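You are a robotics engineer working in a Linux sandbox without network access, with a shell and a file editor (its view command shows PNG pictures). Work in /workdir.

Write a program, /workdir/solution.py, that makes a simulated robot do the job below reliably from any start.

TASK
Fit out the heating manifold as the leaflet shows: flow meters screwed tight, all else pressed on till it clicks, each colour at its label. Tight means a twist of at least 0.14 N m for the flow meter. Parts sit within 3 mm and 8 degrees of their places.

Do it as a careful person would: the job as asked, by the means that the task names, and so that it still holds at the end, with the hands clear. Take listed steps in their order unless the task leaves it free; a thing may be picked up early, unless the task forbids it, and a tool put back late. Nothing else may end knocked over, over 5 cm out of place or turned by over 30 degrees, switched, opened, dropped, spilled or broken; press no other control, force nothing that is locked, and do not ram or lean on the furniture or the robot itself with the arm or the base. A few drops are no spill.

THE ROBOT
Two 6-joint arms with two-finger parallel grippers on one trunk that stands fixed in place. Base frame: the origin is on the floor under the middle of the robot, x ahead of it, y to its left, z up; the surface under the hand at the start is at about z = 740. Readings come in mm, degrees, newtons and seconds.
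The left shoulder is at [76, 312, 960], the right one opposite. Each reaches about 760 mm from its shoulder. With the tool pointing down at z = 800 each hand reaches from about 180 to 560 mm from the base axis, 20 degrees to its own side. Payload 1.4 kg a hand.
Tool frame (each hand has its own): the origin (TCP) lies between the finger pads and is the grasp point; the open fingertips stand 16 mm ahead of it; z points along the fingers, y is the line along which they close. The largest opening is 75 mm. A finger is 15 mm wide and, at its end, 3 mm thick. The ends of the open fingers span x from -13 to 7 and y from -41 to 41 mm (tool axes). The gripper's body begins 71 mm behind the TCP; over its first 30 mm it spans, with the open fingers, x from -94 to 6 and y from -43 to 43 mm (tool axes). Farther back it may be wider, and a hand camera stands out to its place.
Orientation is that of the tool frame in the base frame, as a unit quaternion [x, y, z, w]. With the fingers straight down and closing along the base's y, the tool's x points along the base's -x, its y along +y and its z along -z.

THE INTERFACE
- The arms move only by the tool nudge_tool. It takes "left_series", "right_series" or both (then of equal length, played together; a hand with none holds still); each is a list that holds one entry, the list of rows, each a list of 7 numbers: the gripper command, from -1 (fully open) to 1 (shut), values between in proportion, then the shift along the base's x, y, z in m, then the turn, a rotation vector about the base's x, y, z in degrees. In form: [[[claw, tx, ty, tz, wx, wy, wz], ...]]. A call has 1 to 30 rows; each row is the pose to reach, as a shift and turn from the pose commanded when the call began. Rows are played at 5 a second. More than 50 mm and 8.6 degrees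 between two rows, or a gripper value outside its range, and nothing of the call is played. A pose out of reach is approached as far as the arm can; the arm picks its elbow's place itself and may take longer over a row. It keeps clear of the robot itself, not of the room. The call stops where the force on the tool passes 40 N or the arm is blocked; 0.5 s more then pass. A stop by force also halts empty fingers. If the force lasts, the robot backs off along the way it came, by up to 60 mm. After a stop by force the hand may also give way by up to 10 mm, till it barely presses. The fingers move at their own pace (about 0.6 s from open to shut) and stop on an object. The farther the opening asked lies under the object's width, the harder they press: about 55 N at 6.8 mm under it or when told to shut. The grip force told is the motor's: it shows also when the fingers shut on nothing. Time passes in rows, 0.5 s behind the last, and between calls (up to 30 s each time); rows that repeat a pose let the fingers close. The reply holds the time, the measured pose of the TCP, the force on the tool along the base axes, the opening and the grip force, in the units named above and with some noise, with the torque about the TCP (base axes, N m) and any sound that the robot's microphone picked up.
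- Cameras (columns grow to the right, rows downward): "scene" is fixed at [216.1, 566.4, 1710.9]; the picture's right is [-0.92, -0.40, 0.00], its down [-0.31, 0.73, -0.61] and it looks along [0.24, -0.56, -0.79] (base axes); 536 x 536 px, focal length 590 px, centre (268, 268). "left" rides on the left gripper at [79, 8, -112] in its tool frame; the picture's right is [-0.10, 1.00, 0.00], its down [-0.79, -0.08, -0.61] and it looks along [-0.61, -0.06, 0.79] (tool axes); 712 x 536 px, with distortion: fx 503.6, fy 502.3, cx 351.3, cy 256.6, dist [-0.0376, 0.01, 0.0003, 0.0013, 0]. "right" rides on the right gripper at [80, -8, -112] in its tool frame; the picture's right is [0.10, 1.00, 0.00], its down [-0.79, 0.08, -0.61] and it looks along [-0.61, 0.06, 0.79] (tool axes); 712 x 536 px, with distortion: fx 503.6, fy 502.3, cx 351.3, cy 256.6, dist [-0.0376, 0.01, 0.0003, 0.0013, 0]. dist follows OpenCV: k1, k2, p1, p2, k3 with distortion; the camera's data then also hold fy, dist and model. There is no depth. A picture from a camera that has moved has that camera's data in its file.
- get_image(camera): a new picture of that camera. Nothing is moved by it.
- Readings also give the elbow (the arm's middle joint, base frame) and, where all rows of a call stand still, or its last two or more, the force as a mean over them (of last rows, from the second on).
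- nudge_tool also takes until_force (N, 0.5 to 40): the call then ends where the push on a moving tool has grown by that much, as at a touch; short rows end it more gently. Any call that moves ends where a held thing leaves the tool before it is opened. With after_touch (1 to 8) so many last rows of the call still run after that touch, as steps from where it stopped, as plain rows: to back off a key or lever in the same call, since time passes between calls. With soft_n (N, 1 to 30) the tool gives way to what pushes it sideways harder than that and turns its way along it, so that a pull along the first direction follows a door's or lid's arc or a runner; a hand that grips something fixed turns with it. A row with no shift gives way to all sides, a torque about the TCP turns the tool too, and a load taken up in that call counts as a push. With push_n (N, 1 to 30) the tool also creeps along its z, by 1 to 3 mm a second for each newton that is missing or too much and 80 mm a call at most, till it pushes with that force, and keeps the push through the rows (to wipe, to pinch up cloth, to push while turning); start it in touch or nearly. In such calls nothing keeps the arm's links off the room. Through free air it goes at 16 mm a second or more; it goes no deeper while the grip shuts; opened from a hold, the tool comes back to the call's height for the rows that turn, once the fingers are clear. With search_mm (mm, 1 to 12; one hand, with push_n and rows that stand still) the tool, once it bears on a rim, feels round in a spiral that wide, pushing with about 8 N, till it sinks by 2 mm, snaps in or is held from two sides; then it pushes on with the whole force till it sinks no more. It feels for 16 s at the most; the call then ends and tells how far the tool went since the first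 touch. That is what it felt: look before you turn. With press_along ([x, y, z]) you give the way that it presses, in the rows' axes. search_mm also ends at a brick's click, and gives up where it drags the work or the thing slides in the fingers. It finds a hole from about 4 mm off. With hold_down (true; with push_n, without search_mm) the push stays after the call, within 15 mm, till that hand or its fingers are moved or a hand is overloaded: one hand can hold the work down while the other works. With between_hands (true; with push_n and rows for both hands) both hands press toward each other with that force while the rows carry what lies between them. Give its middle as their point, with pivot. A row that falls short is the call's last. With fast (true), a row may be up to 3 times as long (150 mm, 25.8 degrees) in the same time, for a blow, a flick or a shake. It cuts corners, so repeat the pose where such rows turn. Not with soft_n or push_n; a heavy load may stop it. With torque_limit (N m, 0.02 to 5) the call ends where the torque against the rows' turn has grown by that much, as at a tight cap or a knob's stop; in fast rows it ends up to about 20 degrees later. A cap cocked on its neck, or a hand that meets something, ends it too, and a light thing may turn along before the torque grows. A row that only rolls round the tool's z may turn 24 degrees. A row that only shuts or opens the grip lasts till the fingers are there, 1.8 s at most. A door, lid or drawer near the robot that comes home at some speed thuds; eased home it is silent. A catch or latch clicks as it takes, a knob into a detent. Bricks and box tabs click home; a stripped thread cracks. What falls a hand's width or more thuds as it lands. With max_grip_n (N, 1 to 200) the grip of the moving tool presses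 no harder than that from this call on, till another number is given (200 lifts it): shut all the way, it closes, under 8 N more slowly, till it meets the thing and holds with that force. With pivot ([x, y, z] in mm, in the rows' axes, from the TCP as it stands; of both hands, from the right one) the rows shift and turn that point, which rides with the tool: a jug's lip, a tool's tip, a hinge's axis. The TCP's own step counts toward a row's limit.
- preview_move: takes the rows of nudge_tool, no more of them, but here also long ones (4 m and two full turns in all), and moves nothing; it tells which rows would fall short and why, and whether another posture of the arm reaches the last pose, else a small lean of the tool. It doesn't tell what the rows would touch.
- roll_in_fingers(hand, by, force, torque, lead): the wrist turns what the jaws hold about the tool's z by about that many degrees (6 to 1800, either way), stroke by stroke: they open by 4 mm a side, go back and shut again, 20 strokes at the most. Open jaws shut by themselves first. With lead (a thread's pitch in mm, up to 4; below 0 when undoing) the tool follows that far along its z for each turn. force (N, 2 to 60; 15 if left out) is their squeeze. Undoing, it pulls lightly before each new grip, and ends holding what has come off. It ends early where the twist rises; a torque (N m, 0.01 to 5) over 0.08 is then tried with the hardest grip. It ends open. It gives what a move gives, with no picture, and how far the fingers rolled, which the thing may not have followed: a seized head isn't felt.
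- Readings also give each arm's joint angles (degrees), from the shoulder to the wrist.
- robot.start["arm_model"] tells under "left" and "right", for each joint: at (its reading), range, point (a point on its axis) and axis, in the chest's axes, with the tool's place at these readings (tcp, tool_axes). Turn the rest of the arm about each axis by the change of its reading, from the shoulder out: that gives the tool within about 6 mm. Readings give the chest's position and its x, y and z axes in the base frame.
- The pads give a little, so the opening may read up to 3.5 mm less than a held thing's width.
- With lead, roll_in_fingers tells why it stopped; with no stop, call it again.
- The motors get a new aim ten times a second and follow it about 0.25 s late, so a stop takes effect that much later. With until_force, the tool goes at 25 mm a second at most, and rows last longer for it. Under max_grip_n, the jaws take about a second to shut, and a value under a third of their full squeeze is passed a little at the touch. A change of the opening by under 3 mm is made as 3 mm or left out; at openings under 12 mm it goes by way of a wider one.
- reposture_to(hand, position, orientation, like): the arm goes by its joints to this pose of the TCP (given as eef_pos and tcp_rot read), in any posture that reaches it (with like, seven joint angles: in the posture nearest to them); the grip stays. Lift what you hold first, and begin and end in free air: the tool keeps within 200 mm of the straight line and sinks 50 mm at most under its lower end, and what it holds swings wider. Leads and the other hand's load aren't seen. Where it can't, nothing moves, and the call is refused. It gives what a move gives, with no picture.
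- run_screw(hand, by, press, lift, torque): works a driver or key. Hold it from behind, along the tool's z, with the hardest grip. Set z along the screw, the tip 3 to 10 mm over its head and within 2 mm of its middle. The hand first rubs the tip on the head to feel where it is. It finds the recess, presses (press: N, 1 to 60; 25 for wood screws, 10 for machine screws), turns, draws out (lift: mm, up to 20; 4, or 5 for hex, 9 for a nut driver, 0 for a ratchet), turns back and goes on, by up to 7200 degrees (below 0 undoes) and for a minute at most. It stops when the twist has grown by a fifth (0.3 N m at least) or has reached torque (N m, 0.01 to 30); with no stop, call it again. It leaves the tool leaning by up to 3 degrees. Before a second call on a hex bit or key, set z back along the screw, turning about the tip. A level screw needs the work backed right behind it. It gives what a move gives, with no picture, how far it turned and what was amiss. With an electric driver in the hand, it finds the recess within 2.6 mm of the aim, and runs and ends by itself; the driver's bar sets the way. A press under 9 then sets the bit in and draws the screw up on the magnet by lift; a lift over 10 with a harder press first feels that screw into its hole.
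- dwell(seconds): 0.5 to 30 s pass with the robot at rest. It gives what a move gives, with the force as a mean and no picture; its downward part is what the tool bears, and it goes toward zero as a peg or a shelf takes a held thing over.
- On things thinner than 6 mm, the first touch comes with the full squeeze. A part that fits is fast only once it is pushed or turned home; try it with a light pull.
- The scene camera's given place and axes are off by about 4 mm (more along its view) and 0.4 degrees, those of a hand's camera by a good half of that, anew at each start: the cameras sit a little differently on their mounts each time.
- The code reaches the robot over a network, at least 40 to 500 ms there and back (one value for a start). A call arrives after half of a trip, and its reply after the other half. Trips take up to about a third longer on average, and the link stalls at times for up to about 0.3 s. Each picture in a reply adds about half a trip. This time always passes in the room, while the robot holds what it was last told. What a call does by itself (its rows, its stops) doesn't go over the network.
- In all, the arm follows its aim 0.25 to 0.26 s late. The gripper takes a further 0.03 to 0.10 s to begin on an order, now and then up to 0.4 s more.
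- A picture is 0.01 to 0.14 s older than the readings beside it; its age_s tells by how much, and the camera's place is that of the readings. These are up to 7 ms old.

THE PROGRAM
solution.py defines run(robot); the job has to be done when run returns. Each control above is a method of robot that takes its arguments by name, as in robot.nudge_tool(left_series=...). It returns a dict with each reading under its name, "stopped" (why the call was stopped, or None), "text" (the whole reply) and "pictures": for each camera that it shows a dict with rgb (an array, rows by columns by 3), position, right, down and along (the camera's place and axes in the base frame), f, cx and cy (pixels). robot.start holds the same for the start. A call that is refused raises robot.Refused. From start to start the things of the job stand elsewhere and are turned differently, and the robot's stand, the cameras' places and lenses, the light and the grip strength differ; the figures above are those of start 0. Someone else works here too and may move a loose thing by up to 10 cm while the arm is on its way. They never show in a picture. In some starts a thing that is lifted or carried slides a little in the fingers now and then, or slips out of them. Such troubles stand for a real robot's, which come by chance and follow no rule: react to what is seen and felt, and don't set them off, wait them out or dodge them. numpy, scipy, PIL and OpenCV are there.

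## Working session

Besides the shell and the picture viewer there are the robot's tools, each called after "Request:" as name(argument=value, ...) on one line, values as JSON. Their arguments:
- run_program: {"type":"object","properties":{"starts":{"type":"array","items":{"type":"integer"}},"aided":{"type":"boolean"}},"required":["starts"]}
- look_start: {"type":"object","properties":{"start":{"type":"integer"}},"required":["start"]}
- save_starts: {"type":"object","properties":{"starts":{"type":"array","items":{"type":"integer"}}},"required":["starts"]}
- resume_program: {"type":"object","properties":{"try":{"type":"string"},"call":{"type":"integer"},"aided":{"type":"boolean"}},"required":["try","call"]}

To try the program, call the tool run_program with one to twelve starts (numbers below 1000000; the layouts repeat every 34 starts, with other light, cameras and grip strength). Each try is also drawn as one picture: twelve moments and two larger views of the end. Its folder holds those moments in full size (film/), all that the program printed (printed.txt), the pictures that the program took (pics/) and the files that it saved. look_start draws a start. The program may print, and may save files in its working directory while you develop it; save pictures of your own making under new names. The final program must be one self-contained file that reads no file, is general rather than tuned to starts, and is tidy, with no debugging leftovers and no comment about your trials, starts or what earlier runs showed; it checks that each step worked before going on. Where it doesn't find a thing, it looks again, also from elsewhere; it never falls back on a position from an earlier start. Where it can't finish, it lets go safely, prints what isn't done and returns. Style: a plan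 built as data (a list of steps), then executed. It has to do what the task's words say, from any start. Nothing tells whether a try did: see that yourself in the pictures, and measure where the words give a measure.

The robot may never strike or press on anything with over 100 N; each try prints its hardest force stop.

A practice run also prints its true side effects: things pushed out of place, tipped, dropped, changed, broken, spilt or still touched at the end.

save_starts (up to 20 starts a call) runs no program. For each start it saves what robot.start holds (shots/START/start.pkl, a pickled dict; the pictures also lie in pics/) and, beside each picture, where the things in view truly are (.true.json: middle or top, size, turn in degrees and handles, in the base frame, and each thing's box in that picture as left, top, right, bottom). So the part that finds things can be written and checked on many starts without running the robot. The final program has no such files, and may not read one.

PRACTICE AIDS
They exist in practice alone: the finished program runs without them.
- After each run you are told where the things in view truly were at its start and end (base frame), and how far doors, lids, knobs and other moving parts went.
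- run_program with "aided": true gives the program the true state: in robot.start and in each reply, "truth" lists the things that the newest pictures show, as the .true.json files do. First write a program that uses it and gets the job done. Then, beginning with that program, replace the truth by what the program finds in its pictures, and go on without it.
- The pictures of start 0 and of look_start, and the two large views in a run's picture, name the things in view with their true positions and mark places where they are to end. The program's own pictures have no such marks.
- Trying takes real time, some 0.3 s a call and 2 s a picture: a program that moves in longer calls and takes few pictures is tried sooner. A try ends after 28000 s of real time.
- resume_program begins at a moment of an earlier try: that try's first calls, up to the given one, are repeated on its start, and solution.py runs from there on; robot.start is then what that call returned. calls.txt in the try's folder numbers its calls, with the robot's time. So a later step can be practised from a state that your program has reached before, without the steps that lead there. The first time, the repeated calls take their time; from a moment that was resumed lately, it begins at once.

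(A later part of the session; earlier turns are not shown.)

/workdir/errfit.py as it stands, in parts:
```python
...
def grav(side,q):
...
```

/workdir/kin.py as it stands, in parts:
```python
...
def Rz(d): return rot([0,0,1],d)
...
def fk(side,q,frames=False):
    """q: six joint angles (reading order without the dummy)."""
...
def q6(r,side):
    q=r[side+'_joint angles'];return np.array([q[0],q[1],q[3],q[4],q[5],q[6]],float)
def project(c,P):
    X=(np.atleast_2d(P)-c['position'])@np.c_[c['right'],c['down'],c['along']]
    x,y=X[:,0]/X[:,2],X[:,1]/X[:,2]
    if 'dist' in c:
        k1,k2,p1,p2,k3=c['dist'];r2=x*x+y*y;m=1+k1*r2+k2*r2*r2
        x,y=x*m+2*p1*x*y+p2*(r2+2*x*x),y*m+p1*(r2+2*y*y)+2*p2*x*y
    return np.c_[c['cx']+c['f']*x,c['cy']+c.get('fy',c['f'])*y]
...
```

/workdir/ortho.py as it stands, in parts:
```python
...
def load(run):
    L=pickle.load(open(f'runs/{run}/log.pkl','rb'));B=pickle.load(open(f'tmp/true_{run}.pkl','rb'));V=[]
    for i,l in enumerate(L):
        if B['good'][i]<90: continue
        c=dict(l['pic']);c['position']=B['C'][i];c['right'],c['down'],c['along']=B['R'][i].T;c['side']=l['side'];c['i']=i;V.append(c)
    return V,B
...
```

View /workdir/tmp/a.png

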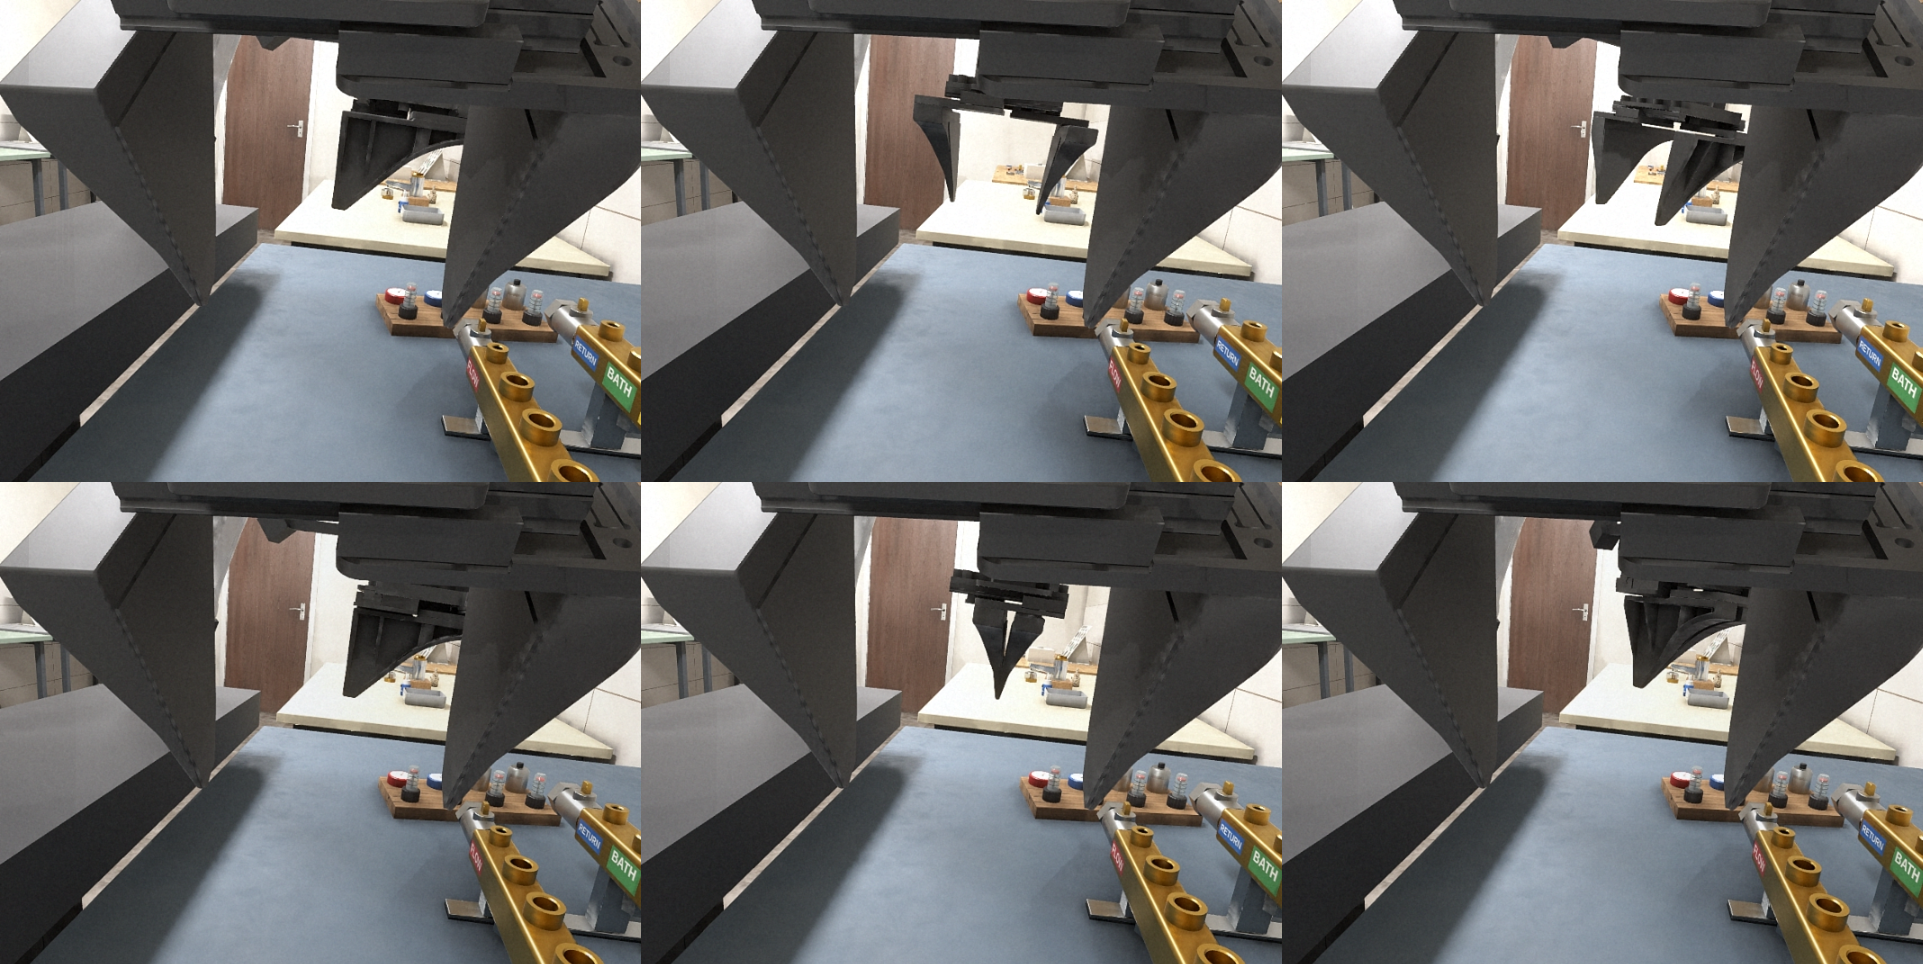

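```bash
cd /workdir; python3 - <<'E'
import pickle,numpy as np,cv2
from kin import *
LOG,pics=pickle.load(open('runs/006_start0/log.pkl','rb'))
def true(side,q):
    o,b={'left':([-0.31,0.11,-0.16,2.58,-1.07,-2.38],[8.16,-.86,-5.06]),'right':([.47,0,.14,-.91,1.4,-1.9],[-4.17,1.59,-1.53])}[side]
    p,R=fk(side,q+o);return p+b,R
out=[]
for k,ax,off in((5,0,0),(1,1,0),(6,1,0)):
    r=pics[k]['r'];c=dict(pics[k]['pic']);p,R=true('left',q6(r,'left'));p0,R0=fk('right',q6(r,'right'));p1,R1=true('right',q6(r,'right'));Q=R1@R0.T
    c['position']=p1+Q@(c['position']-p0)
    for a in('right','down','along'): c[a]=Q@c[a]
    s=4;g=np.mgrid[-120*s:40*s,-110*s:70*s if ax else 50*s]/s
    P=p+g[0][...,None]*R[:,2]+g[1][...,None]*R[:,ax]
    u=project(c,P.reshape(-1,3)).reshape(*g[0].shape,2).astype(np.float32)
    im=cv2.remap(c['rgb'][...,::-1],u,None,cv2.INTER_CUBIC);im=(255*(im/255.)**.6).astype(np.uint8)
    for v in range(-100,70,20):
        cv2.line(im,((v+110)*s,0),((v+110)*s,640),(0,200,0),1);cv2.putText(im,str(v),((v+110)*s,630),0,.45,(0,0,255),1)
        cv2.line(im,(0,(v+120)*s),(900,(v+120)*s),(0,200,0),1);cv2.putText(im,str(v),(0,(v+120)*s),0,.45,(0,0,255),1)
    out.append(im)
cv2.imwrite('tmp/a.png',np.hstack(out))
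E
```

```text
(no output)
```

View /workdir/tmp/a.png

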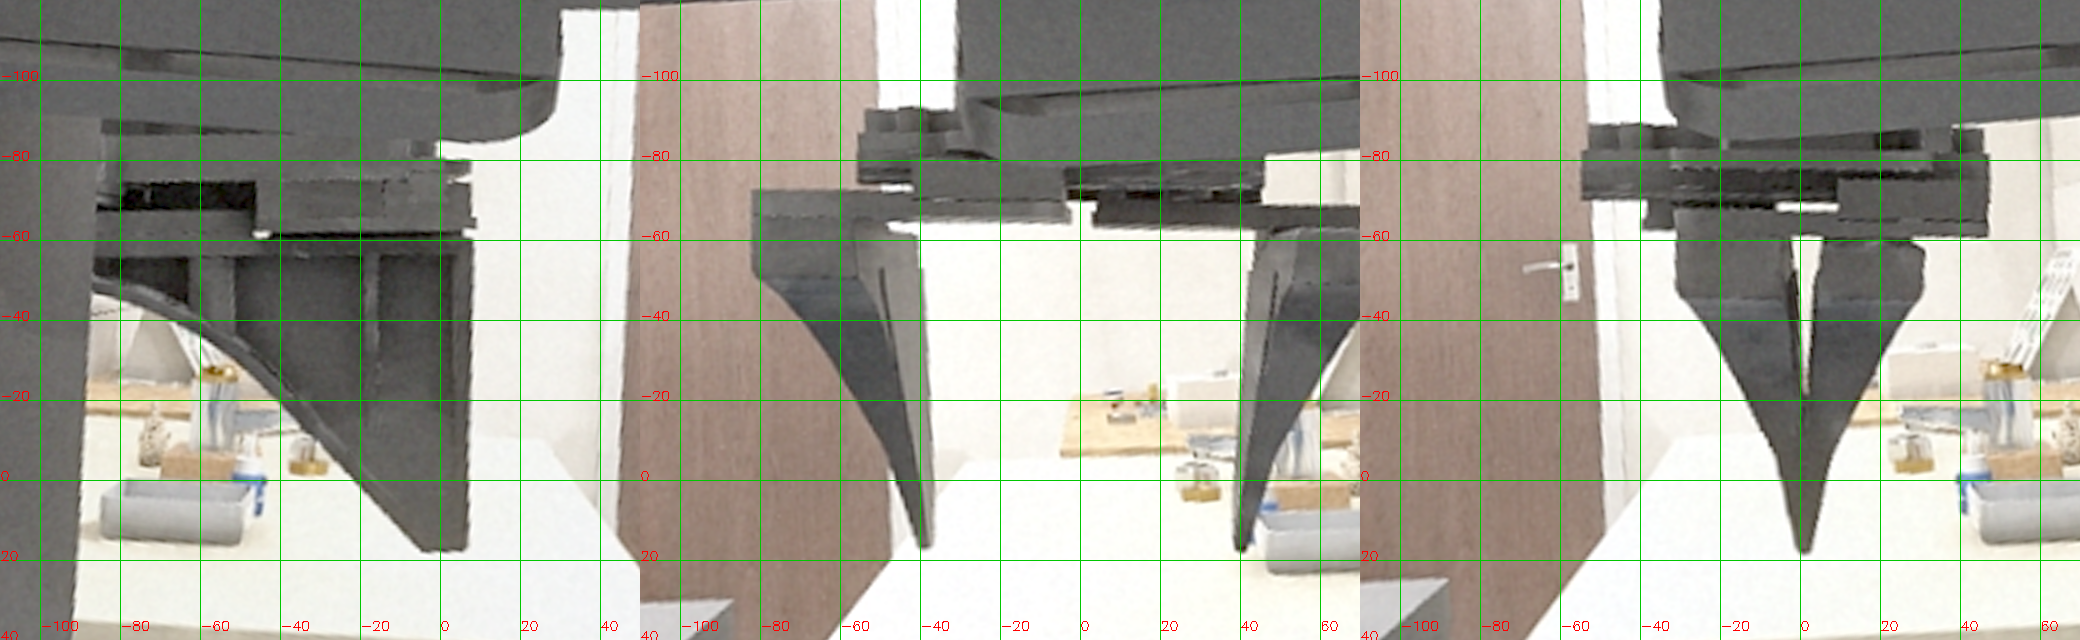

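```bash
cd /workdir; cat > layouts.py <<'E'
import pickle,numpy as np,cv2
from kin import *
from scipy.optimize import minimize
P=np.array([(x+dx,y,z+dz) for x,z in((-50,784),(50,820)) for y in np.arange(-158,172,6) for dx,dz in((-12,16),(0,18),(12,16),(0,0))])
Pv=np.array([(x,y,z) for x,z in((-50,784),(50,820)) for y in list(np.arange(182,235,6))+[-185,-195]])
out={}
for s in range(34):
    c=pickle.load(open(f'shots/{s}/start.pkl','rb'))['pictures']['scene'];h=cv2.cvtColor(c['rgb'],cv2.COLOR_RGB2HSV)
    br=((h[...,0]>12)&(h[...,0]<32)&(h[...,1]>150)&(h[...,2]>35)).astype(np.float32);tb=((h[...,0]>80)&(h[...,0]<125)&(h[...,1]>15)).astype(np.float32)
    def sc(x,m):
        def S(P,m):
            u=project(c,P@Rz(x[2]).T+[x[0],x[1],0]).astype(np.float32);return cv2.remap(m,u[None],None,cv2.INTER_LINEAR).sum()
        return -S(P,m[0])+4*S(Pv,m[1])
    m=[cv2.GaussianBlur(br-tb,(0,0),2.5),cv2.GaussianBlur(br,(0,0),1.5)]
    x=min(((x,y,a) for x in range(470,620,15) for y in range(-200,30,20) for a in range(-12,13,4)),key=lambda x:sc(x,m))
    x=minimize(sc,x,args=(m,),method='Nelder-Mead',options=dict(initial_simplex=np.array(x)+np.r_[np.zeros((1,3)),np.diag([8,8,2.])])).x
    out[s]=x
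print({s:x.round().astype(int).tolist() for s,x in out.items()});pickle.dump(out,open('tmp/layouts.pkl','wb'))
E
python3 layouts.py
```

```text
{0: [539, -78, 0], 1: [536, -88, 0], 2: [531, -78, 0], 3: [545, -82, 0], 4: [531, -78, 0], 5: [545, -89, 0], 6: [531, -83, -1], 7: [547, -85, -1], 8: [519, -66, 0], 9: [531, -74, 0], 10: [540, -96, 0], 11: [530, -66, 1], 12: [529, -76, 0], 13: [523, -79, -1], 14: [531, -78, 0], 15: [533, -75, -1], 16: [539, -77, -1], 17: [535, -79, 0], 18: [531, -80, 0], 19: [529, -68, 0], 20: [531, -98, 0], 21: [539, -69, 0], 22: [542, -83, 0], 23: [536, -65, 0], 24: [530, -82, 0], 25: [531, -79, 0], 26: [531, -89, 0], 27: [525, -75, 1], 28: [533, -90, 0], 29: [531, -78, 0], 30: [537, -89, -1], 31: [526, -165, 0], 32: [547, -90, 1], 33: [528, -69, -1]}
```

```bash
cd /workdir; cat > errfit2.py <<'E'
import pickle,numpy as np,sys
from kin import *
from errfit import grav
from scipy.optimize import least_squares
np.set_printoptions(precision=2,suppress=True,linewidth=190,floatmode='fixed')
KP=np.radians([80,80,80,10,10,10])
for run in ['005_start0','005_start1','005_start3']:
  L=pickle.load(open(f'runs/{run}/log.pkl','rb'));B=pickle.load(open(f'tmp/true_{run}.pkl','rb'))
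  for side in('left','right'):
    I=[i for i,l in enumerate(L) if l['side']==side and B['good'][i]>130]
    D=[]
    for i in I:
        c=L[i]['pic'];q=q6(L[i]['r'],side);Rc=np.c_[c['right'],c['down'],c['along']];Rc=Rot.from_matrix(Rc).as_matrix()
        D.append([q,c['position'],Rc])
    # mean mount, then sharpen the joint readings by the camera pose
    pm=np.mean([fk(side,q)[1].T@(p-fk(side,q)[0]) for q,p,_ in D],0);Rm=Rot.from_matrix([fk(side,q)[1].T@Rc for q,_,Rc in D]).mean().as_matrix()
    D2=[]
    for i,(q,pc,Rc) in zip(I,D):
        def f(x):
            p,R=fk(side,x);return np.r_[(p+R@pm-pc)/.1,Rot.from_matrix(R@Rm@Rc.T).as_rotvec(degrees=True)/.03,(x-q)/.04]
        q=least_squares(f,q).x
        cov=B['cov'][i]*4+np.diag([.15**2]*3+[.0004**2]*3);W=np.linalg.cholesky(np.linalg.inv(cov)).T
        D2.append((q,B['C'][i],B['R'][i],KP*(q-L[i]['cmd']),grav(side,q),W))
    def res(x,raw=False):
        o=[]
        for q,C,Rt,lag,g,W in D2:
            t=g*[1,1,1,1,x[37],x[38]]+lag
            dq=x[:6]+x[24:30]*(t-[0,5,4,0,0,0])+x[30:36]*np.tanh(t/np.exp(x[18:24])/[.2,.2,.2,.1,.1,.1])*[1,0,0,1,1,1]
            p,R=fk(side,q+dq);p=p+R@(pm+x[6:9])+x[12:15];R=R@Rot.from_rotvec(x[9:12],degrees=True).as_matrix()@Rm
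            Q=Rot.from_rotvec(x[15:18],degrees=True).as_matrix();c0=np.array([450,0,950]);p=c0+Q@(p-c0)*(1+x[36]/100);R=Q@R
            e=np.r_[p-C,Rot.from_matrix(R@Rt.T).as_rotvec()];o.append(e*[1,1,1,57,57,57] if raw else W@e)
        if raw: return np.array(o)
        return np.r_[np.ravel(o),x[:3]/.5,x[6:9]/1.5,x[9:12]/.2,x[15:18]/1,x[18:24]/1,(x[24:30]-[.04,.04,.04,.33,.33,.33])/[.01,.02,.02,.1,.1,.1],x[30:36]/.3,(x[37:39]-1)/.5]
    x=np.zeros(39);x[37:]=1;x[30:36]=.1
    r=least_squares(res,x,loss='soft_l1');x=r.x
    print(run,side,len(I),'base',x[12:18],'tau0',np.exp(x[18:24])[[0,3,4,5]]*[.2,.1,.1,.1],'g',x[37:],'\n   flex',x[24:30],'play',x[30:36],'res',res(x,True).std(0))
E
python3 errfit2.py
```

```text
005_start0 left 41 base [10.20  1.05  0.77 -0.10 -0.98  0.21] tau0 [0.26 0.14 0.12 0.10] g [2.22 0.83] 
   flex [0.04 0.04 0.02 0.23 0.26 0.34] play [ 0.17 -0.00  0.00  0.04  0.11 -0.01] res [0.34 0.32 0.37 0.03 0.06 0.06]
005_start0 right 24 base [-6.04  4.36  6.74  0.12 -1.34  0.34] tau0 [0.33 0.16 0.07 0.10] g [1.30 1.12] 
   flex [0.04 0.04 0.03 0.32 0.31 0.32] play [ 0.18 -0.00  0.00 -0.05  0.11  0.00] res [0.26 0.37 0.43 0.04 0.04 0.04]
005_start1 left 40 base [-2.55 -2.12  7.41  0.34 -1.79  0.21] tau0 [0.22 0.12 0.08 0.17] g [2.50 0.95] 
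   flex [0.04 0.04 0.02 0.29 0.32 0.35] play [ 0.16 -0.00  0.00  0.02  0.07  0.04] res [0.28 0.40 0.32 0.04 0.04 0.06]
005_start1 right 42 base [-15.48  -9.17   8.10   0.02  -1.86  -0.33] tau0 [0.16 0.09 0.06 0.15] g [1.49 1.20] 
   flex [0.04 0.03 0.03 0.24 0.26 0.38] play [ 0.15  0.00 -0.00 -0.04  0.10  0.01] res [0.45 0.47 0.38 0.04 0.04 0.06]
005_start3 left 42 base [-2.15 10.14  6.03  0.91 -0.86  0.68] tau0 [0.26 0.12 0.21 0.13] g [1.64 0.83] 
   flex [0.04 0.03 0.03 0.25 0.35 0.34] play [ 0.16 -0.00 -0.00 -0.02  0.11  0.03] res [0.35 0.89 0.35 0.08 0.05 0.15]
005_start3 right 36 base [13.54 -1.93  5.39  0.95 -0.80 -0.02] tau0 [0.14 0.14 0.13 0.09] g [2.37 0.96] 
   flex [0.04 0.05 0.03 0.37 0.24 0.33] play [ 0.16 -0.00  0.00 -0.09  0.10  0.02] res [0.54 0.21 0.50 0.04 0.06 0.04]
```

```bash
cd /workdir; python3 - <<'E'
import pickle,numpy as np,json,cv2
from kin import *
rows=[];tab=[]
for s in range(34):
    d=pickle.load(open(f'shots/{s}/start.pkl','rb'));im=d['pictures']['right']['rgb'];h=cv2.cvtColor(cv2.GaussianBlur(im,(0,0),1),cv2.COLOR_RGB2HSV_FULL)*[360/256,1/255,1]
    tab.append(np.r_[np.median(h[20:120,250:450].reshape(-1,3),0),np.median(im[400:440,60:130].reshape(-1,3),0)])
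    for t in json.load(open(f'shots/{s}/pics/000_right.true.json'))['things']:
        if 'box' not in t: continue
        b=t['box'];x=h[max(b[1],0):b[3],max(b[0],0):b[2]].reshape(-1,3)
        if len(x)<300: continue
        x=x[(x[:,1]>.3)&(x[:,1]>np.percentile(x[:,1],55))]
        if len(x)<100: continue
        hh=(x[:,0]+30)%360-30;rows.append((t['name'],np.median(hh),np.median(x[:,1]),np.median(x[:,2])))
np.set_printoptions(precision=2,suppress=True,linewidth=170)
print('table hsv, finger rgb\n',np.percentile(tab,[0,10,50,90,100],axis=0));T=np.array(tab);print(np.percentile(T[:,3:]/T[:,4:5],[0,10,50,90,100],axis=0))
for n,lo,hi in[('lock collar',-30,15),('wing handle',-30,15),('wing handle',190,250),('valve head',10,38),('valve head',38,80),('valve head',80,180),('valve head',240,330)]:
    a=np.array([r[1:] for r in rows if r[0]==n and lo<r[1]<hi]);print(n,len(a),np.percentile(a,[0,50,100],axis=0).T.tolist().__repr__()[:0],np.percentile(a,[0,50,100],axis=0).T.ravel())
ims=[cv2.resize(pickle.load(open(f'shots/{s}/start.pkl','rb'))['pictures']['right']['rgb'][::-1,::-1,::-1],None,fx=.55,fy=.55,interpolation=cv2.INTER_AREA) for s in (1,2,7,8,13,16,19,21,22,25,28,31)]
cv2.imwrite('tmp/a.png',np.vstack([np.hstack(ims[i*4:i*4+4]) for i in range(3)]))
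E
```

```text
table hsv, finger rgb
 [[ 18.28   0.02 105.    66.    65.    59.  ]
 [132.61   0.05 112.2   71.    68.3   60.  ]
 [194.06   0.12 129.    75.5   72.5   69.  ]
 [208.12   0.17 149.1   89.    89.    86.1 ]
 [212.34   0.24 163.    99.    97.    95.  ]]
[[0.94 1.   0.86]
 [1.   1.   0.89]
 [1.03 1.   0.93]
 [1.09 1.   0.98]
 [1.26 1.   1.03]]
lock collar 114  [ -1.41   2.81   5.62   0.52   0.73   0.8  105.   156.5  246.  ]
wing handle 33  [  0.     2.81   4.22   0.58   0.7    0.76 102.   136.   201.5 ]
wing handle 33  [213.75 215.16 220.78   0.42   0.57   0.64  86.   130.   187.  ]
valve head 34  [ 23.91  26.72  29.53   0.62   0.72   0.78 196.   228.5  253.  ]
valve head 34  [ 42.19  47.81  56.25   0.47   0.65   0.73 202.   237.   254.  ]
valve head 34  [ 92.81 115.31 129.38   0.38   0.42   0.47 126.   156.5  185.  ]
valve head 31  [260.16 274.22 309.38   0.37   0.41   0.45 143.   171.   223.  ]
```

View /workdir/tmp/a.png

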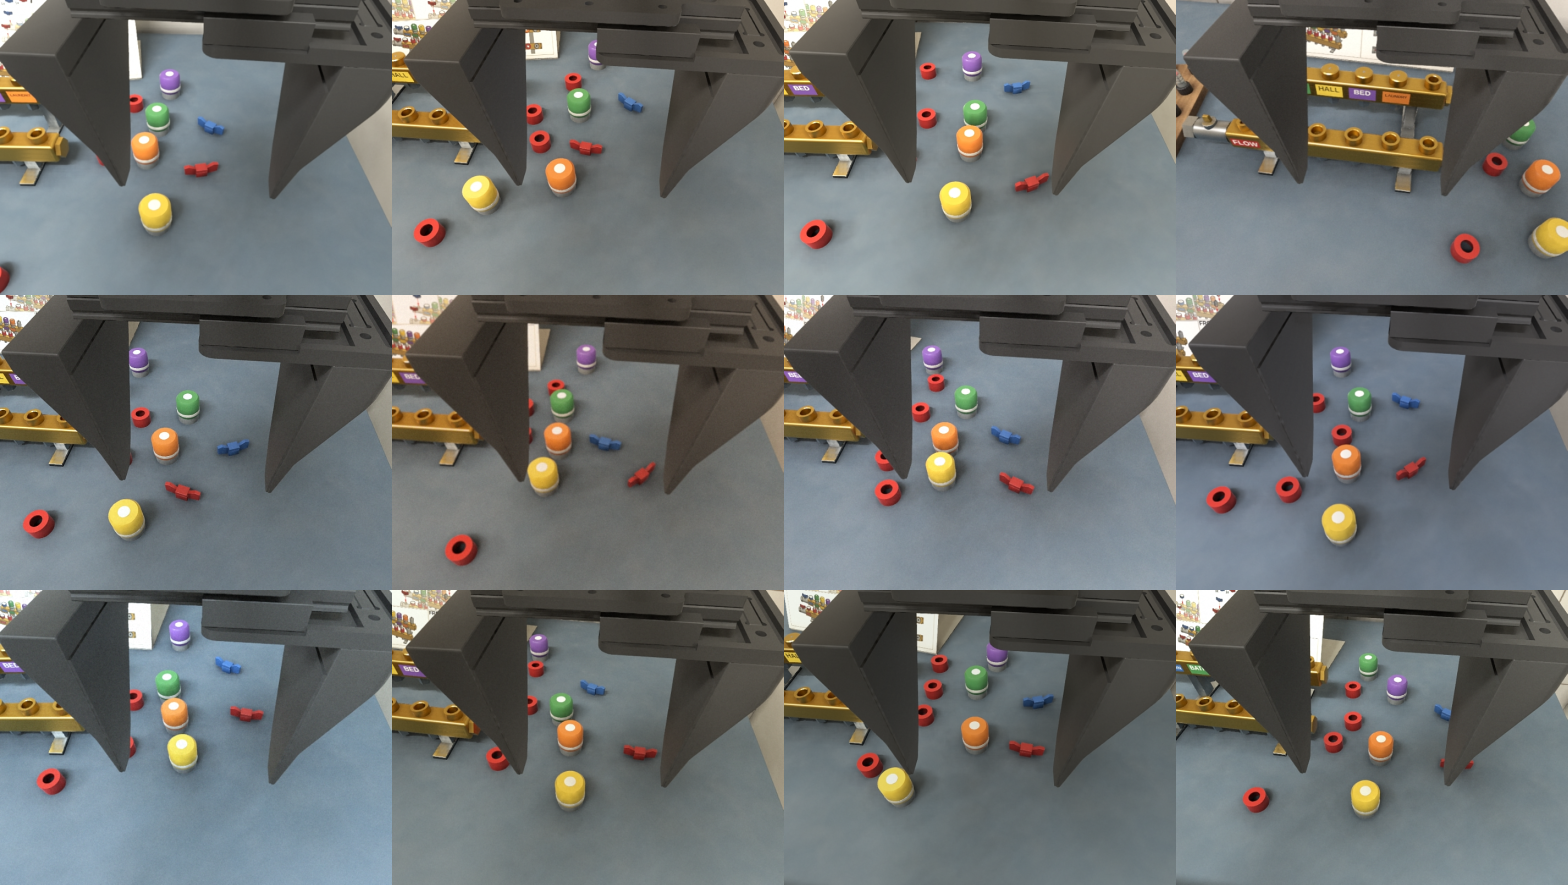

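```bash
mkdir -p /workdir/src; cd /workdir; cat > src/a_geometry.py <<'E'
"""Fits out the heating manifold as its leaflet shows.

Lengths are in mm, angles in degrees, forces in N and torques in N m.  A pose
is a 4 x 4 matrix.  The "world" is the base frame as the hand cameras find it.
"""
import itertools
from dataclasses import dataclass, field

import cv2
import numpy as np
from scipy.optimize import least_squares, linear_sum_assignment
from scipy.spatial import ConvexHull
from scipy.spatial.transform import Rotation

TABLE = 740.0
UP = np.array([0.0, 0.0, 1.0])


class Trouble(Exception):
    """Something did not go as planned."""


# ---------------------------------------------------------------- geometry

def spin(axis, angle):
    """Rotation matrix about the x (0), y (1) or z (2) axis."""
    c, s = np.cos(np.radians(angle)), np.sin(np.radians(angle))
    i, j = (axis + 1) % 3, (axis + 2) % 3
    m = np.eye(3)
    m[i, i], m[i, j], m[j, i], m[j, j] = c, -s, s, c
    return m


def pose(position=(0, 0, 0), rotation=None):
    m = np.eye(4)
    m[:3, 3] = position
    if rotation is not None:
        m[:3, :3] = rotation
    return m


def inverse(m):
    return pose(-m[:3, :3].T @ m[:3, 3], m[:3, :3].T)


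def apply(m, points):
    return np.asarray(points, float) @ m[:3, :3].T + m[:3, 3]


def shifted(m, shift):
    return pose(m[:3, 3] + shift, m[:3, :3])


def raised(m, height):
    return shifted(m, height * UP)


def turn_matrix(turn):
    return cv2.Rodrigues(np.radians(np.asarray(turn, float)))[0]


def turn_vector(rotation):
    return Rotation.from_matrix(rotation).as_rotvec(degrees=True)


def moved(m, step):
    """The pose shifted by step[:3] and turned about its origin by step[3:]."""
    return pose(m[:3, 3] + step[:3], turn_matrix(step[3:6]) @ m[:3, :3])


def step_between(a, b):
    """The step for which moved(a, step) is b."""
    return np.r_[b[:3, 3] - a[:3, 3], turn_vector(b[:3, :3] @ a[:3, :3].T)]


def upright(position, yaw=0.0):
    return pose(position, spin(2, yaw))


def yaw_of(m):
    return np.degrees(np.arctan2(m[1, 0], m[0, 0]))


def tilt_of(m):
    return np.degrees(np.arccos(np.clip(m[2, 2], -1, 1)))


def wrap(angle, period=360.0):
    return (angle + period / 2) % period - period / 2


def unit(v):
    return v / (np.linalg.norm(v, axis=-1, keepdims=True) + 1e-12)


def gap_xy(a, b):
    """Distance between two poses as seen from above."""
    return np.linalg.norm(a[:2, 3] - b[:2, 3])


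def hand_axes(yaw, lean):
    """Tool axes: fingers down, closing level, tips leaning ahead along yaw."""
    return spin(2, yaw) @ spin(1, 180 - lean)


def ring(radius, z, count):
    a = np.arange(count) * 2 * np.pi / count
    return np.c_[radius * np.cos(a), radius * np.sin(a), np.full(count, z)]


FACES = 18


def solid(corners):
    """A convex solid, as FACES half-spaces: rows (n, d) with n.x + d <= 0."""
    planes = ConvexHull(np.asarray(corners, float)).equations
    planes = planes[np.unique(planes.round(4), axis=0, return_index=True)[1]]
    return np.resize(planes, (FACES, 4))


def block(xs, ys, zs):
    return solid(list(itertools.product(xs, ys, zs)))


def frustum(r0, z0, r1, z1):
    return solid(np.r_[ring(r0, z0, FACES - 2), ring(r1, z1, FACES - 2)])


def placed(solids, m):
    return np.asarray(solids) @ inverse(m)


def heights_over(solids, points):
    """Signed distance of each point from each face: solids x faces x points."""
    return solids[..., :3] @ points.T + solids[..., 3:]


def clearance(solids, points):
    """About the least distance between the points and the solids."""
    middle = points.mean(0, keepdims=True)
    reach = np.linalg.norm(points - middle, axis=1).max()
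    near = solids[heights_over(solids, middle).max(1)[:, 0] < reach + 30]
    return heights_over(near, points).max(1).min(initial=30.0)


def hidden(solids, points, eye, swell=-0.3):
    """Which points lie behind one of the solids, as seen from the eye."""
    here = heights_over(solids, points) - swell
    there = heights_over(solids, eye[None]) - swell
    crossing = here / (here - there + 1e-9)
    enter = np.where(here > 0, np.where(there > 0, 2.0, crossing), 0.0).max(1)
    leave = np.where((there > 0) & (here <= 0), crossing, 1.0).min(1)
    return (enter < leave).any(0)

E
cat > fitman.py <<'E'
import sys;sys.path.insert(0,'src')
from a_geometry import *
from ortho import load,MASK
import kin,pickle
np.set_printoptions(precision=2,suppress=True,linewidth=190)
# parameters
P0=dict(xr=31.8,xf=-68.2,zr=820,zf=784,wl=23,hl=8,wr=22,hr=11,yl=142.5,pitch=55,
 tr_z=852,tr_ro=10,tr_ri=5,tf_z=816,vr_z=852,vf_z=816,v_ro=13,v_ri=9,p_z=816,p_ro=13,p_ri=9,b_z=851,b_r=13.5,pin_r=2,pin_z=851.5,yt=142.5,yv=-137.5,xb=50,xa=-50,p_base=802,b_base=838,b_ro=15,top_r=838,top_f=802)
names=list(P0)
def model(v):
    p=dict(zip(names,v));G={}
    def rect(x,y,z,w,h):
        t=np.linspace(-.8,.8,9);t2=np.linspace(-.7,.7,5);o=[]
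        for s in(-1,1):
            o+=[(x,y+w*a,z+s*h,0,1,0) for a in t]+[(x,y+s*w,z+h*a,0,0,1) for a in t2]
        return np.array(o)
    def circ(x,y,z,r,n=24):
        c=ring(1,0,n);return np.c_[c*r+[x,y,z],np.cross(UP,c)]
    ys=np.array([1.5,.5,-.5,-1.5])*p['pitch']
    G['ret']=rect(p['xr'],p['yl'],p['zr'],p['wl'],p['hl']);G['flow']=rect(p['xf'],p['yl'],p['zf'],p['wl'],p['hl'])
    G['room']=np.vstack([rect(p['xr'],y,p['zr'],p['wr'],p['hr']) for y in ys])
    for k in('ro','ri'):
        G['tr'+k]=circ(p['xb'],p['yt'],p['tr_z'],p['tr_'+k]);G['tf'+k]=circ(p['xa'],p['yt'],p['tf_z'],p['tr_'+k])
        G['vr'+k]=circ(p['xb'],p['yv'],p['vr_z'],p['v_'+k]);G['vf'+k]=circ(p['xa'],p['yv'],p['vf_z'],p['v_'+k])
        G['p'+k]=np.vstack([circ(p['xa'],y,p['p_z'],p['p_'+k]) for y in ys])
    G['boss']=np.vstack([circ(p['xb'],y,p['b_z'],p['b_r']) for y in ys]);G['pin']=np.vstack([circ(p['xb'],y,p['pin_z'],p['pin_r'],8) for y in ys])
    G['pbase']=np.vstack([circ(p['xa'],y,p['p_base'],p['p_ro']) for y in ys]);G['bbase']=np.vstack([circ(p['xb'],y,p['b_base'],p['b_ro']) for y in ys])
    return np.vstack(list(G.values())),np.concatenate([[k]*len(g) for k,g in G.items()])
S=np.array([block((-68,-32),(-160,175),(766,801)),block((32,68),(-160,175),(802,837))]+[placed(frustum(r,z-14,r,z-1),pose((x,y,0))) for x,z in((-50,815),(50,851)) for y,r in((142.5,10),(82.5,13),(27.5,13),(-27.5,13),(-82.5,13),(-137.5,13))])
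def match(img,uv,n,R):
    s=np.arange(-R-1,R+1.1,.5);t=n[:,::-1]*[1,-1]
    g=sum(cv2.remap(img,(uv[:,None]+s[:,None]*n[:,None]+k*t[:,None]).astype(np.float32),None,cv2.INTER_LINEAR) for k in(-1,0,1))/3
    d=np.linalg.norm(g[:,3:]-g[:,:-3],axis=2);s=(s[3:]+s[:-3])/2
    pk=(d[:,1:-1]>=d[:,2:])&(d[:,1:-1]>=d[:,:-2]);sc=pk*d[:,1:-1]*np.exp(-.5*(s[1:-1]/R)**2);i=sc.argmax(1)+1;a=np.arange(len(uv))
    off=s[i]+.25*(d[a,i-1]-d[a,i+1])/(d[a,i-1]+d[a,i+1]-2*d[a,i]-1e-6)
    return off,d[a,i]*pk.any(1)
for run,x0 in(('005_start0',[534.1,-77.5]),('005_start1',None),('005_start3',None)):
    V,B=load(run);X=B['X']
    for c in V: c['img']=cv2.GaussianBlur(c['rgb'].astype(np.float32),(0,0),.7)
    v=np.array([P0[k] for k in names],float)
    if x0 is None:
        x0=pickle.load(open('tmp/layouts.pkl','rb'))[int(run[-1])][:2]
        Q=X[(abs(X[:,0]-x0[0]-32)<25)&(abs(X[:,1]-x0[1])<160)&(abs(X[:,2]-822)<14)];x0=[np.median(Q[:,0])-32,x0[1]]
    M=pose((*x0,0));D=np.zeros((len(V),6))
    for it,R in enumerate([14,14,10,8,5,3,2,2,2]):
        E,lab=model(v);O=[]
        for k,c in enumerate(V):
            Mk=moved(M@pose((0,0,820)),D[k])@pose((0,0,-820));eye=apply(inverse(Mk),c['position']);Pw=apply(Mk,E[:,:3]);uv=kin.project(c,Pw);tt=unit(kin.project(c,apply(Mk,E[:,:3]+E[:,3:]*.1))-uv);n=tt[:,::-1]*[1,-1]
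            d=Pw-c['position'];ok=(unit(d)@c['along']>.6)&(cv2.remap(MASK[c['side']],uv[None].astype(np.float32),None,0)[0]>0)&~hidden(S,E[:,:3],eye)&(uv>5).all(1)&(uv[:,0]<706)
            ok&=~np.isin(lab,['ret','flow','room'])|(unit(eye-E[:,:3])[:,0]<-.25)
            if it<4: ok&=np.isin(lab,['ret','flow','room'])
            if ok.sum()<40: continue
            off,st=match(c['img'],uv[ok],n[ok],R);g=st>12;i=np.flatnonzero(ok)[g]
            O.append((k,i,n[i],(uv[i]*n[i]).sum(1)+off[g]))
        def res(M,E,D):
            return np.concatenate([(kin.project(V[k],apply(moved(M@pose((0,0,820)),D[k]),E[i,:3]-[0,0,820]))*n).sum(1)-t for k,i,n,t in O])
        Mx=lambda x:moved(M@pose((0,0,820)),x)@pose((0,0,-820))
        if it<5:
            r=least_squares(lambda x:res(Mx(x),E,D),np.zeros(6),loss='cauchy',f_scale=R/4);M=Mx(r.x)
        else:
            w=np.array([100 if k in('xb','zr','xr') else .3 for k in names]);v0=np.array([P0[k] for k in names])
            r=least_squares(lambda x:np.r_[res(Mx(x[:6]),model(x[6:])[0],D),(x[6:]-v0)*w],np.r_[np.zeros(6),v],loss='cauchy',f_scale=.4,max_nfev=12);M=Mx(r.x[:6]);v=r.x[6:]
    e=res(M,model(v)[0],D);L=np.concatenate([lab[i] for k,i,n,t in O])
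    print(run,apply(M,[0,0,820]),turn_vector(M[:3,:3]),{k:round(float(x),1) for k,x in zip(names,v)});print({str(k):round(float(np.median(abs(e[L==k]))),2) for k in dict.fromkeys(lab)})
E
time python3 fitman.py
```

```text
005_start0 [-661.53  -78.59  813.28] [-0.02 -0.3   0.05] {'xr': 1228.1, 'xf': 1127.8, 'zr': 820.0, 'zf': 784.7, 'wl': 23.1, 'hl': 8.2, 'wr': 22.1, 'hr': 11.1, 'yl': 142.5, 'pitch': 55.0, 'tr_z': 851.0, 'tr_ro': 10.0, 'tr_ri': 5.6, 'tf_z': 815.6, 'vr_z': 850.9, 'vf_z': 815.6, 'v_ro': 12.9, 'v_ri': 8.8, 'p_z': 815.6, 'p_ro': 13.3, 'p_ri': 9.4, 'b_z': 849.5, 'b_r': 14.6, 'pin_r': 2.0, 'pin_z': 851.1, 'yt': 142.5, 'yv': -137.4, 'xb': 1246.6, 'xa': 1146.5, 'p_base': 802.4, 'b_base': 837.9, 'b_ro': 14.5, 'top_r': 838.0, 'top_f': 802.0}
{'ret': 0.12, 'flow': 0.17, 'room': 0.1, 'trro': 0.18, 'tfro': 0.15, 'vrro': 0.21, 'vfro': 0.17, 'pro': 0.14, 'trri': 0.24, 'tfri': 0.23, 'vrri': 0.38, 'vfri': 0.23, 'pri': 0.19, 'boss': 0.28, 'pin': 0.29, 'pbase': 0.28, 'bbase': 0.25}
005_start1 [547.41 -88.82 818.6 ] [ 0.15 -0.93 -0.11] {'xr': -32.8, 'xf': -67.9, 'zr': 820.0, 'zf': 809.3, 'wl': 26.3, 'hl': 8.3, 'wr': 22.4, 'hr': 10.9, 'yl': 140.3, 'pitch': 54.9, 'tr_z': 852.3, 'tr_ro': 9.5, 'tr_ri': 4.8, 'tf_z': 813.8, 'vr_z': 854.4, 'vf_z': 814.7, 'v_ro': 13.0, 'v_ri': 9.5, 'p_z': 814.0, 'p_ro': 12.9, 'p_ri': 9.3, 'b_z': 852.2, 'b_r': 12.2, 'pin_r': 3.5, 'pin_z': 852.6, 'yt': 143.4, 'yv': -136.6, 'xb': 35.8, 'xa': -62.9, 'p_base': 831.2, 'b_base': 838.4, 'b_ro': 15.4, 'top_r': 838.0, 'top_f': 802.0}
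{'ret': 0.65, 'flow': 0.93, 'room': 0.83, 'trro': 0.91, 'tfro': 0.94, 'vrro': 0.84, 'vfro': 0.91, 'pro': 0.91, 'trri': 0.89, 'tfri': 0.93, 'vrri': 0.91, 'vfri': 0.85, 'pri': 0.92, 'boss': 0.93, 'pin': 0.68, 'pbase': 0.96, 'bbase': 0.87}
005_start3 [-707.95  -75.87  818.72] [ 0.81 -0.23 -0.06] {'xr': 1275.1, 'xf': 1174.7, 'zr': 820.0, 'zf': 784.4, 'wl': 23.1, 'hl': 8.2, 'wr': 22.1, 'hr': 11.1, 'yl': 142.8, 'pitch': 55.1, 'tr_z': 851.0, 'tr_ro': 10.0, 'tr_ri': 5.7, 'tf_z': 815.5, 'vr_z': 850.9, 'vf_z': 815.5, 'v_ro': 13.0, 'v_ri': 8.8, 'p_z': 815.5, 'p_ro': 13.3, 'p_ri': 9.4, 'b_z': 849.5, 'b_r': 14.6, 'pin_r': 2.0, 'pin_z': 851.1, 'yt': 142.8, 'yv': -137.7, 'xb': 1293.7, 'xa': 1193.4, 'p_base': 802.3, 'b_base': 837.8, 'b_ro': 14.5, 'top_r': 838.0, 'top_f': 802.0}
{'ret': 0.11, 'flow': 0.15, 'room': 0.09, 'trro': 0.19, 'tfro': 0.13, 'vrro': 0.19, 'vfro': 0.16, 'pro': 0.13, 'trri': 0.24, 'tfri': 0.19, 'vrri': 0.38, 'vfri': 0.26, 'pri': 0.18, 'boss': 0.3, 'pin': 0.28, 'pbase': 0.25, 'bbase': 0.25}
real	0m53.970s
user	1m12.036s
sys	0m0.789s
```

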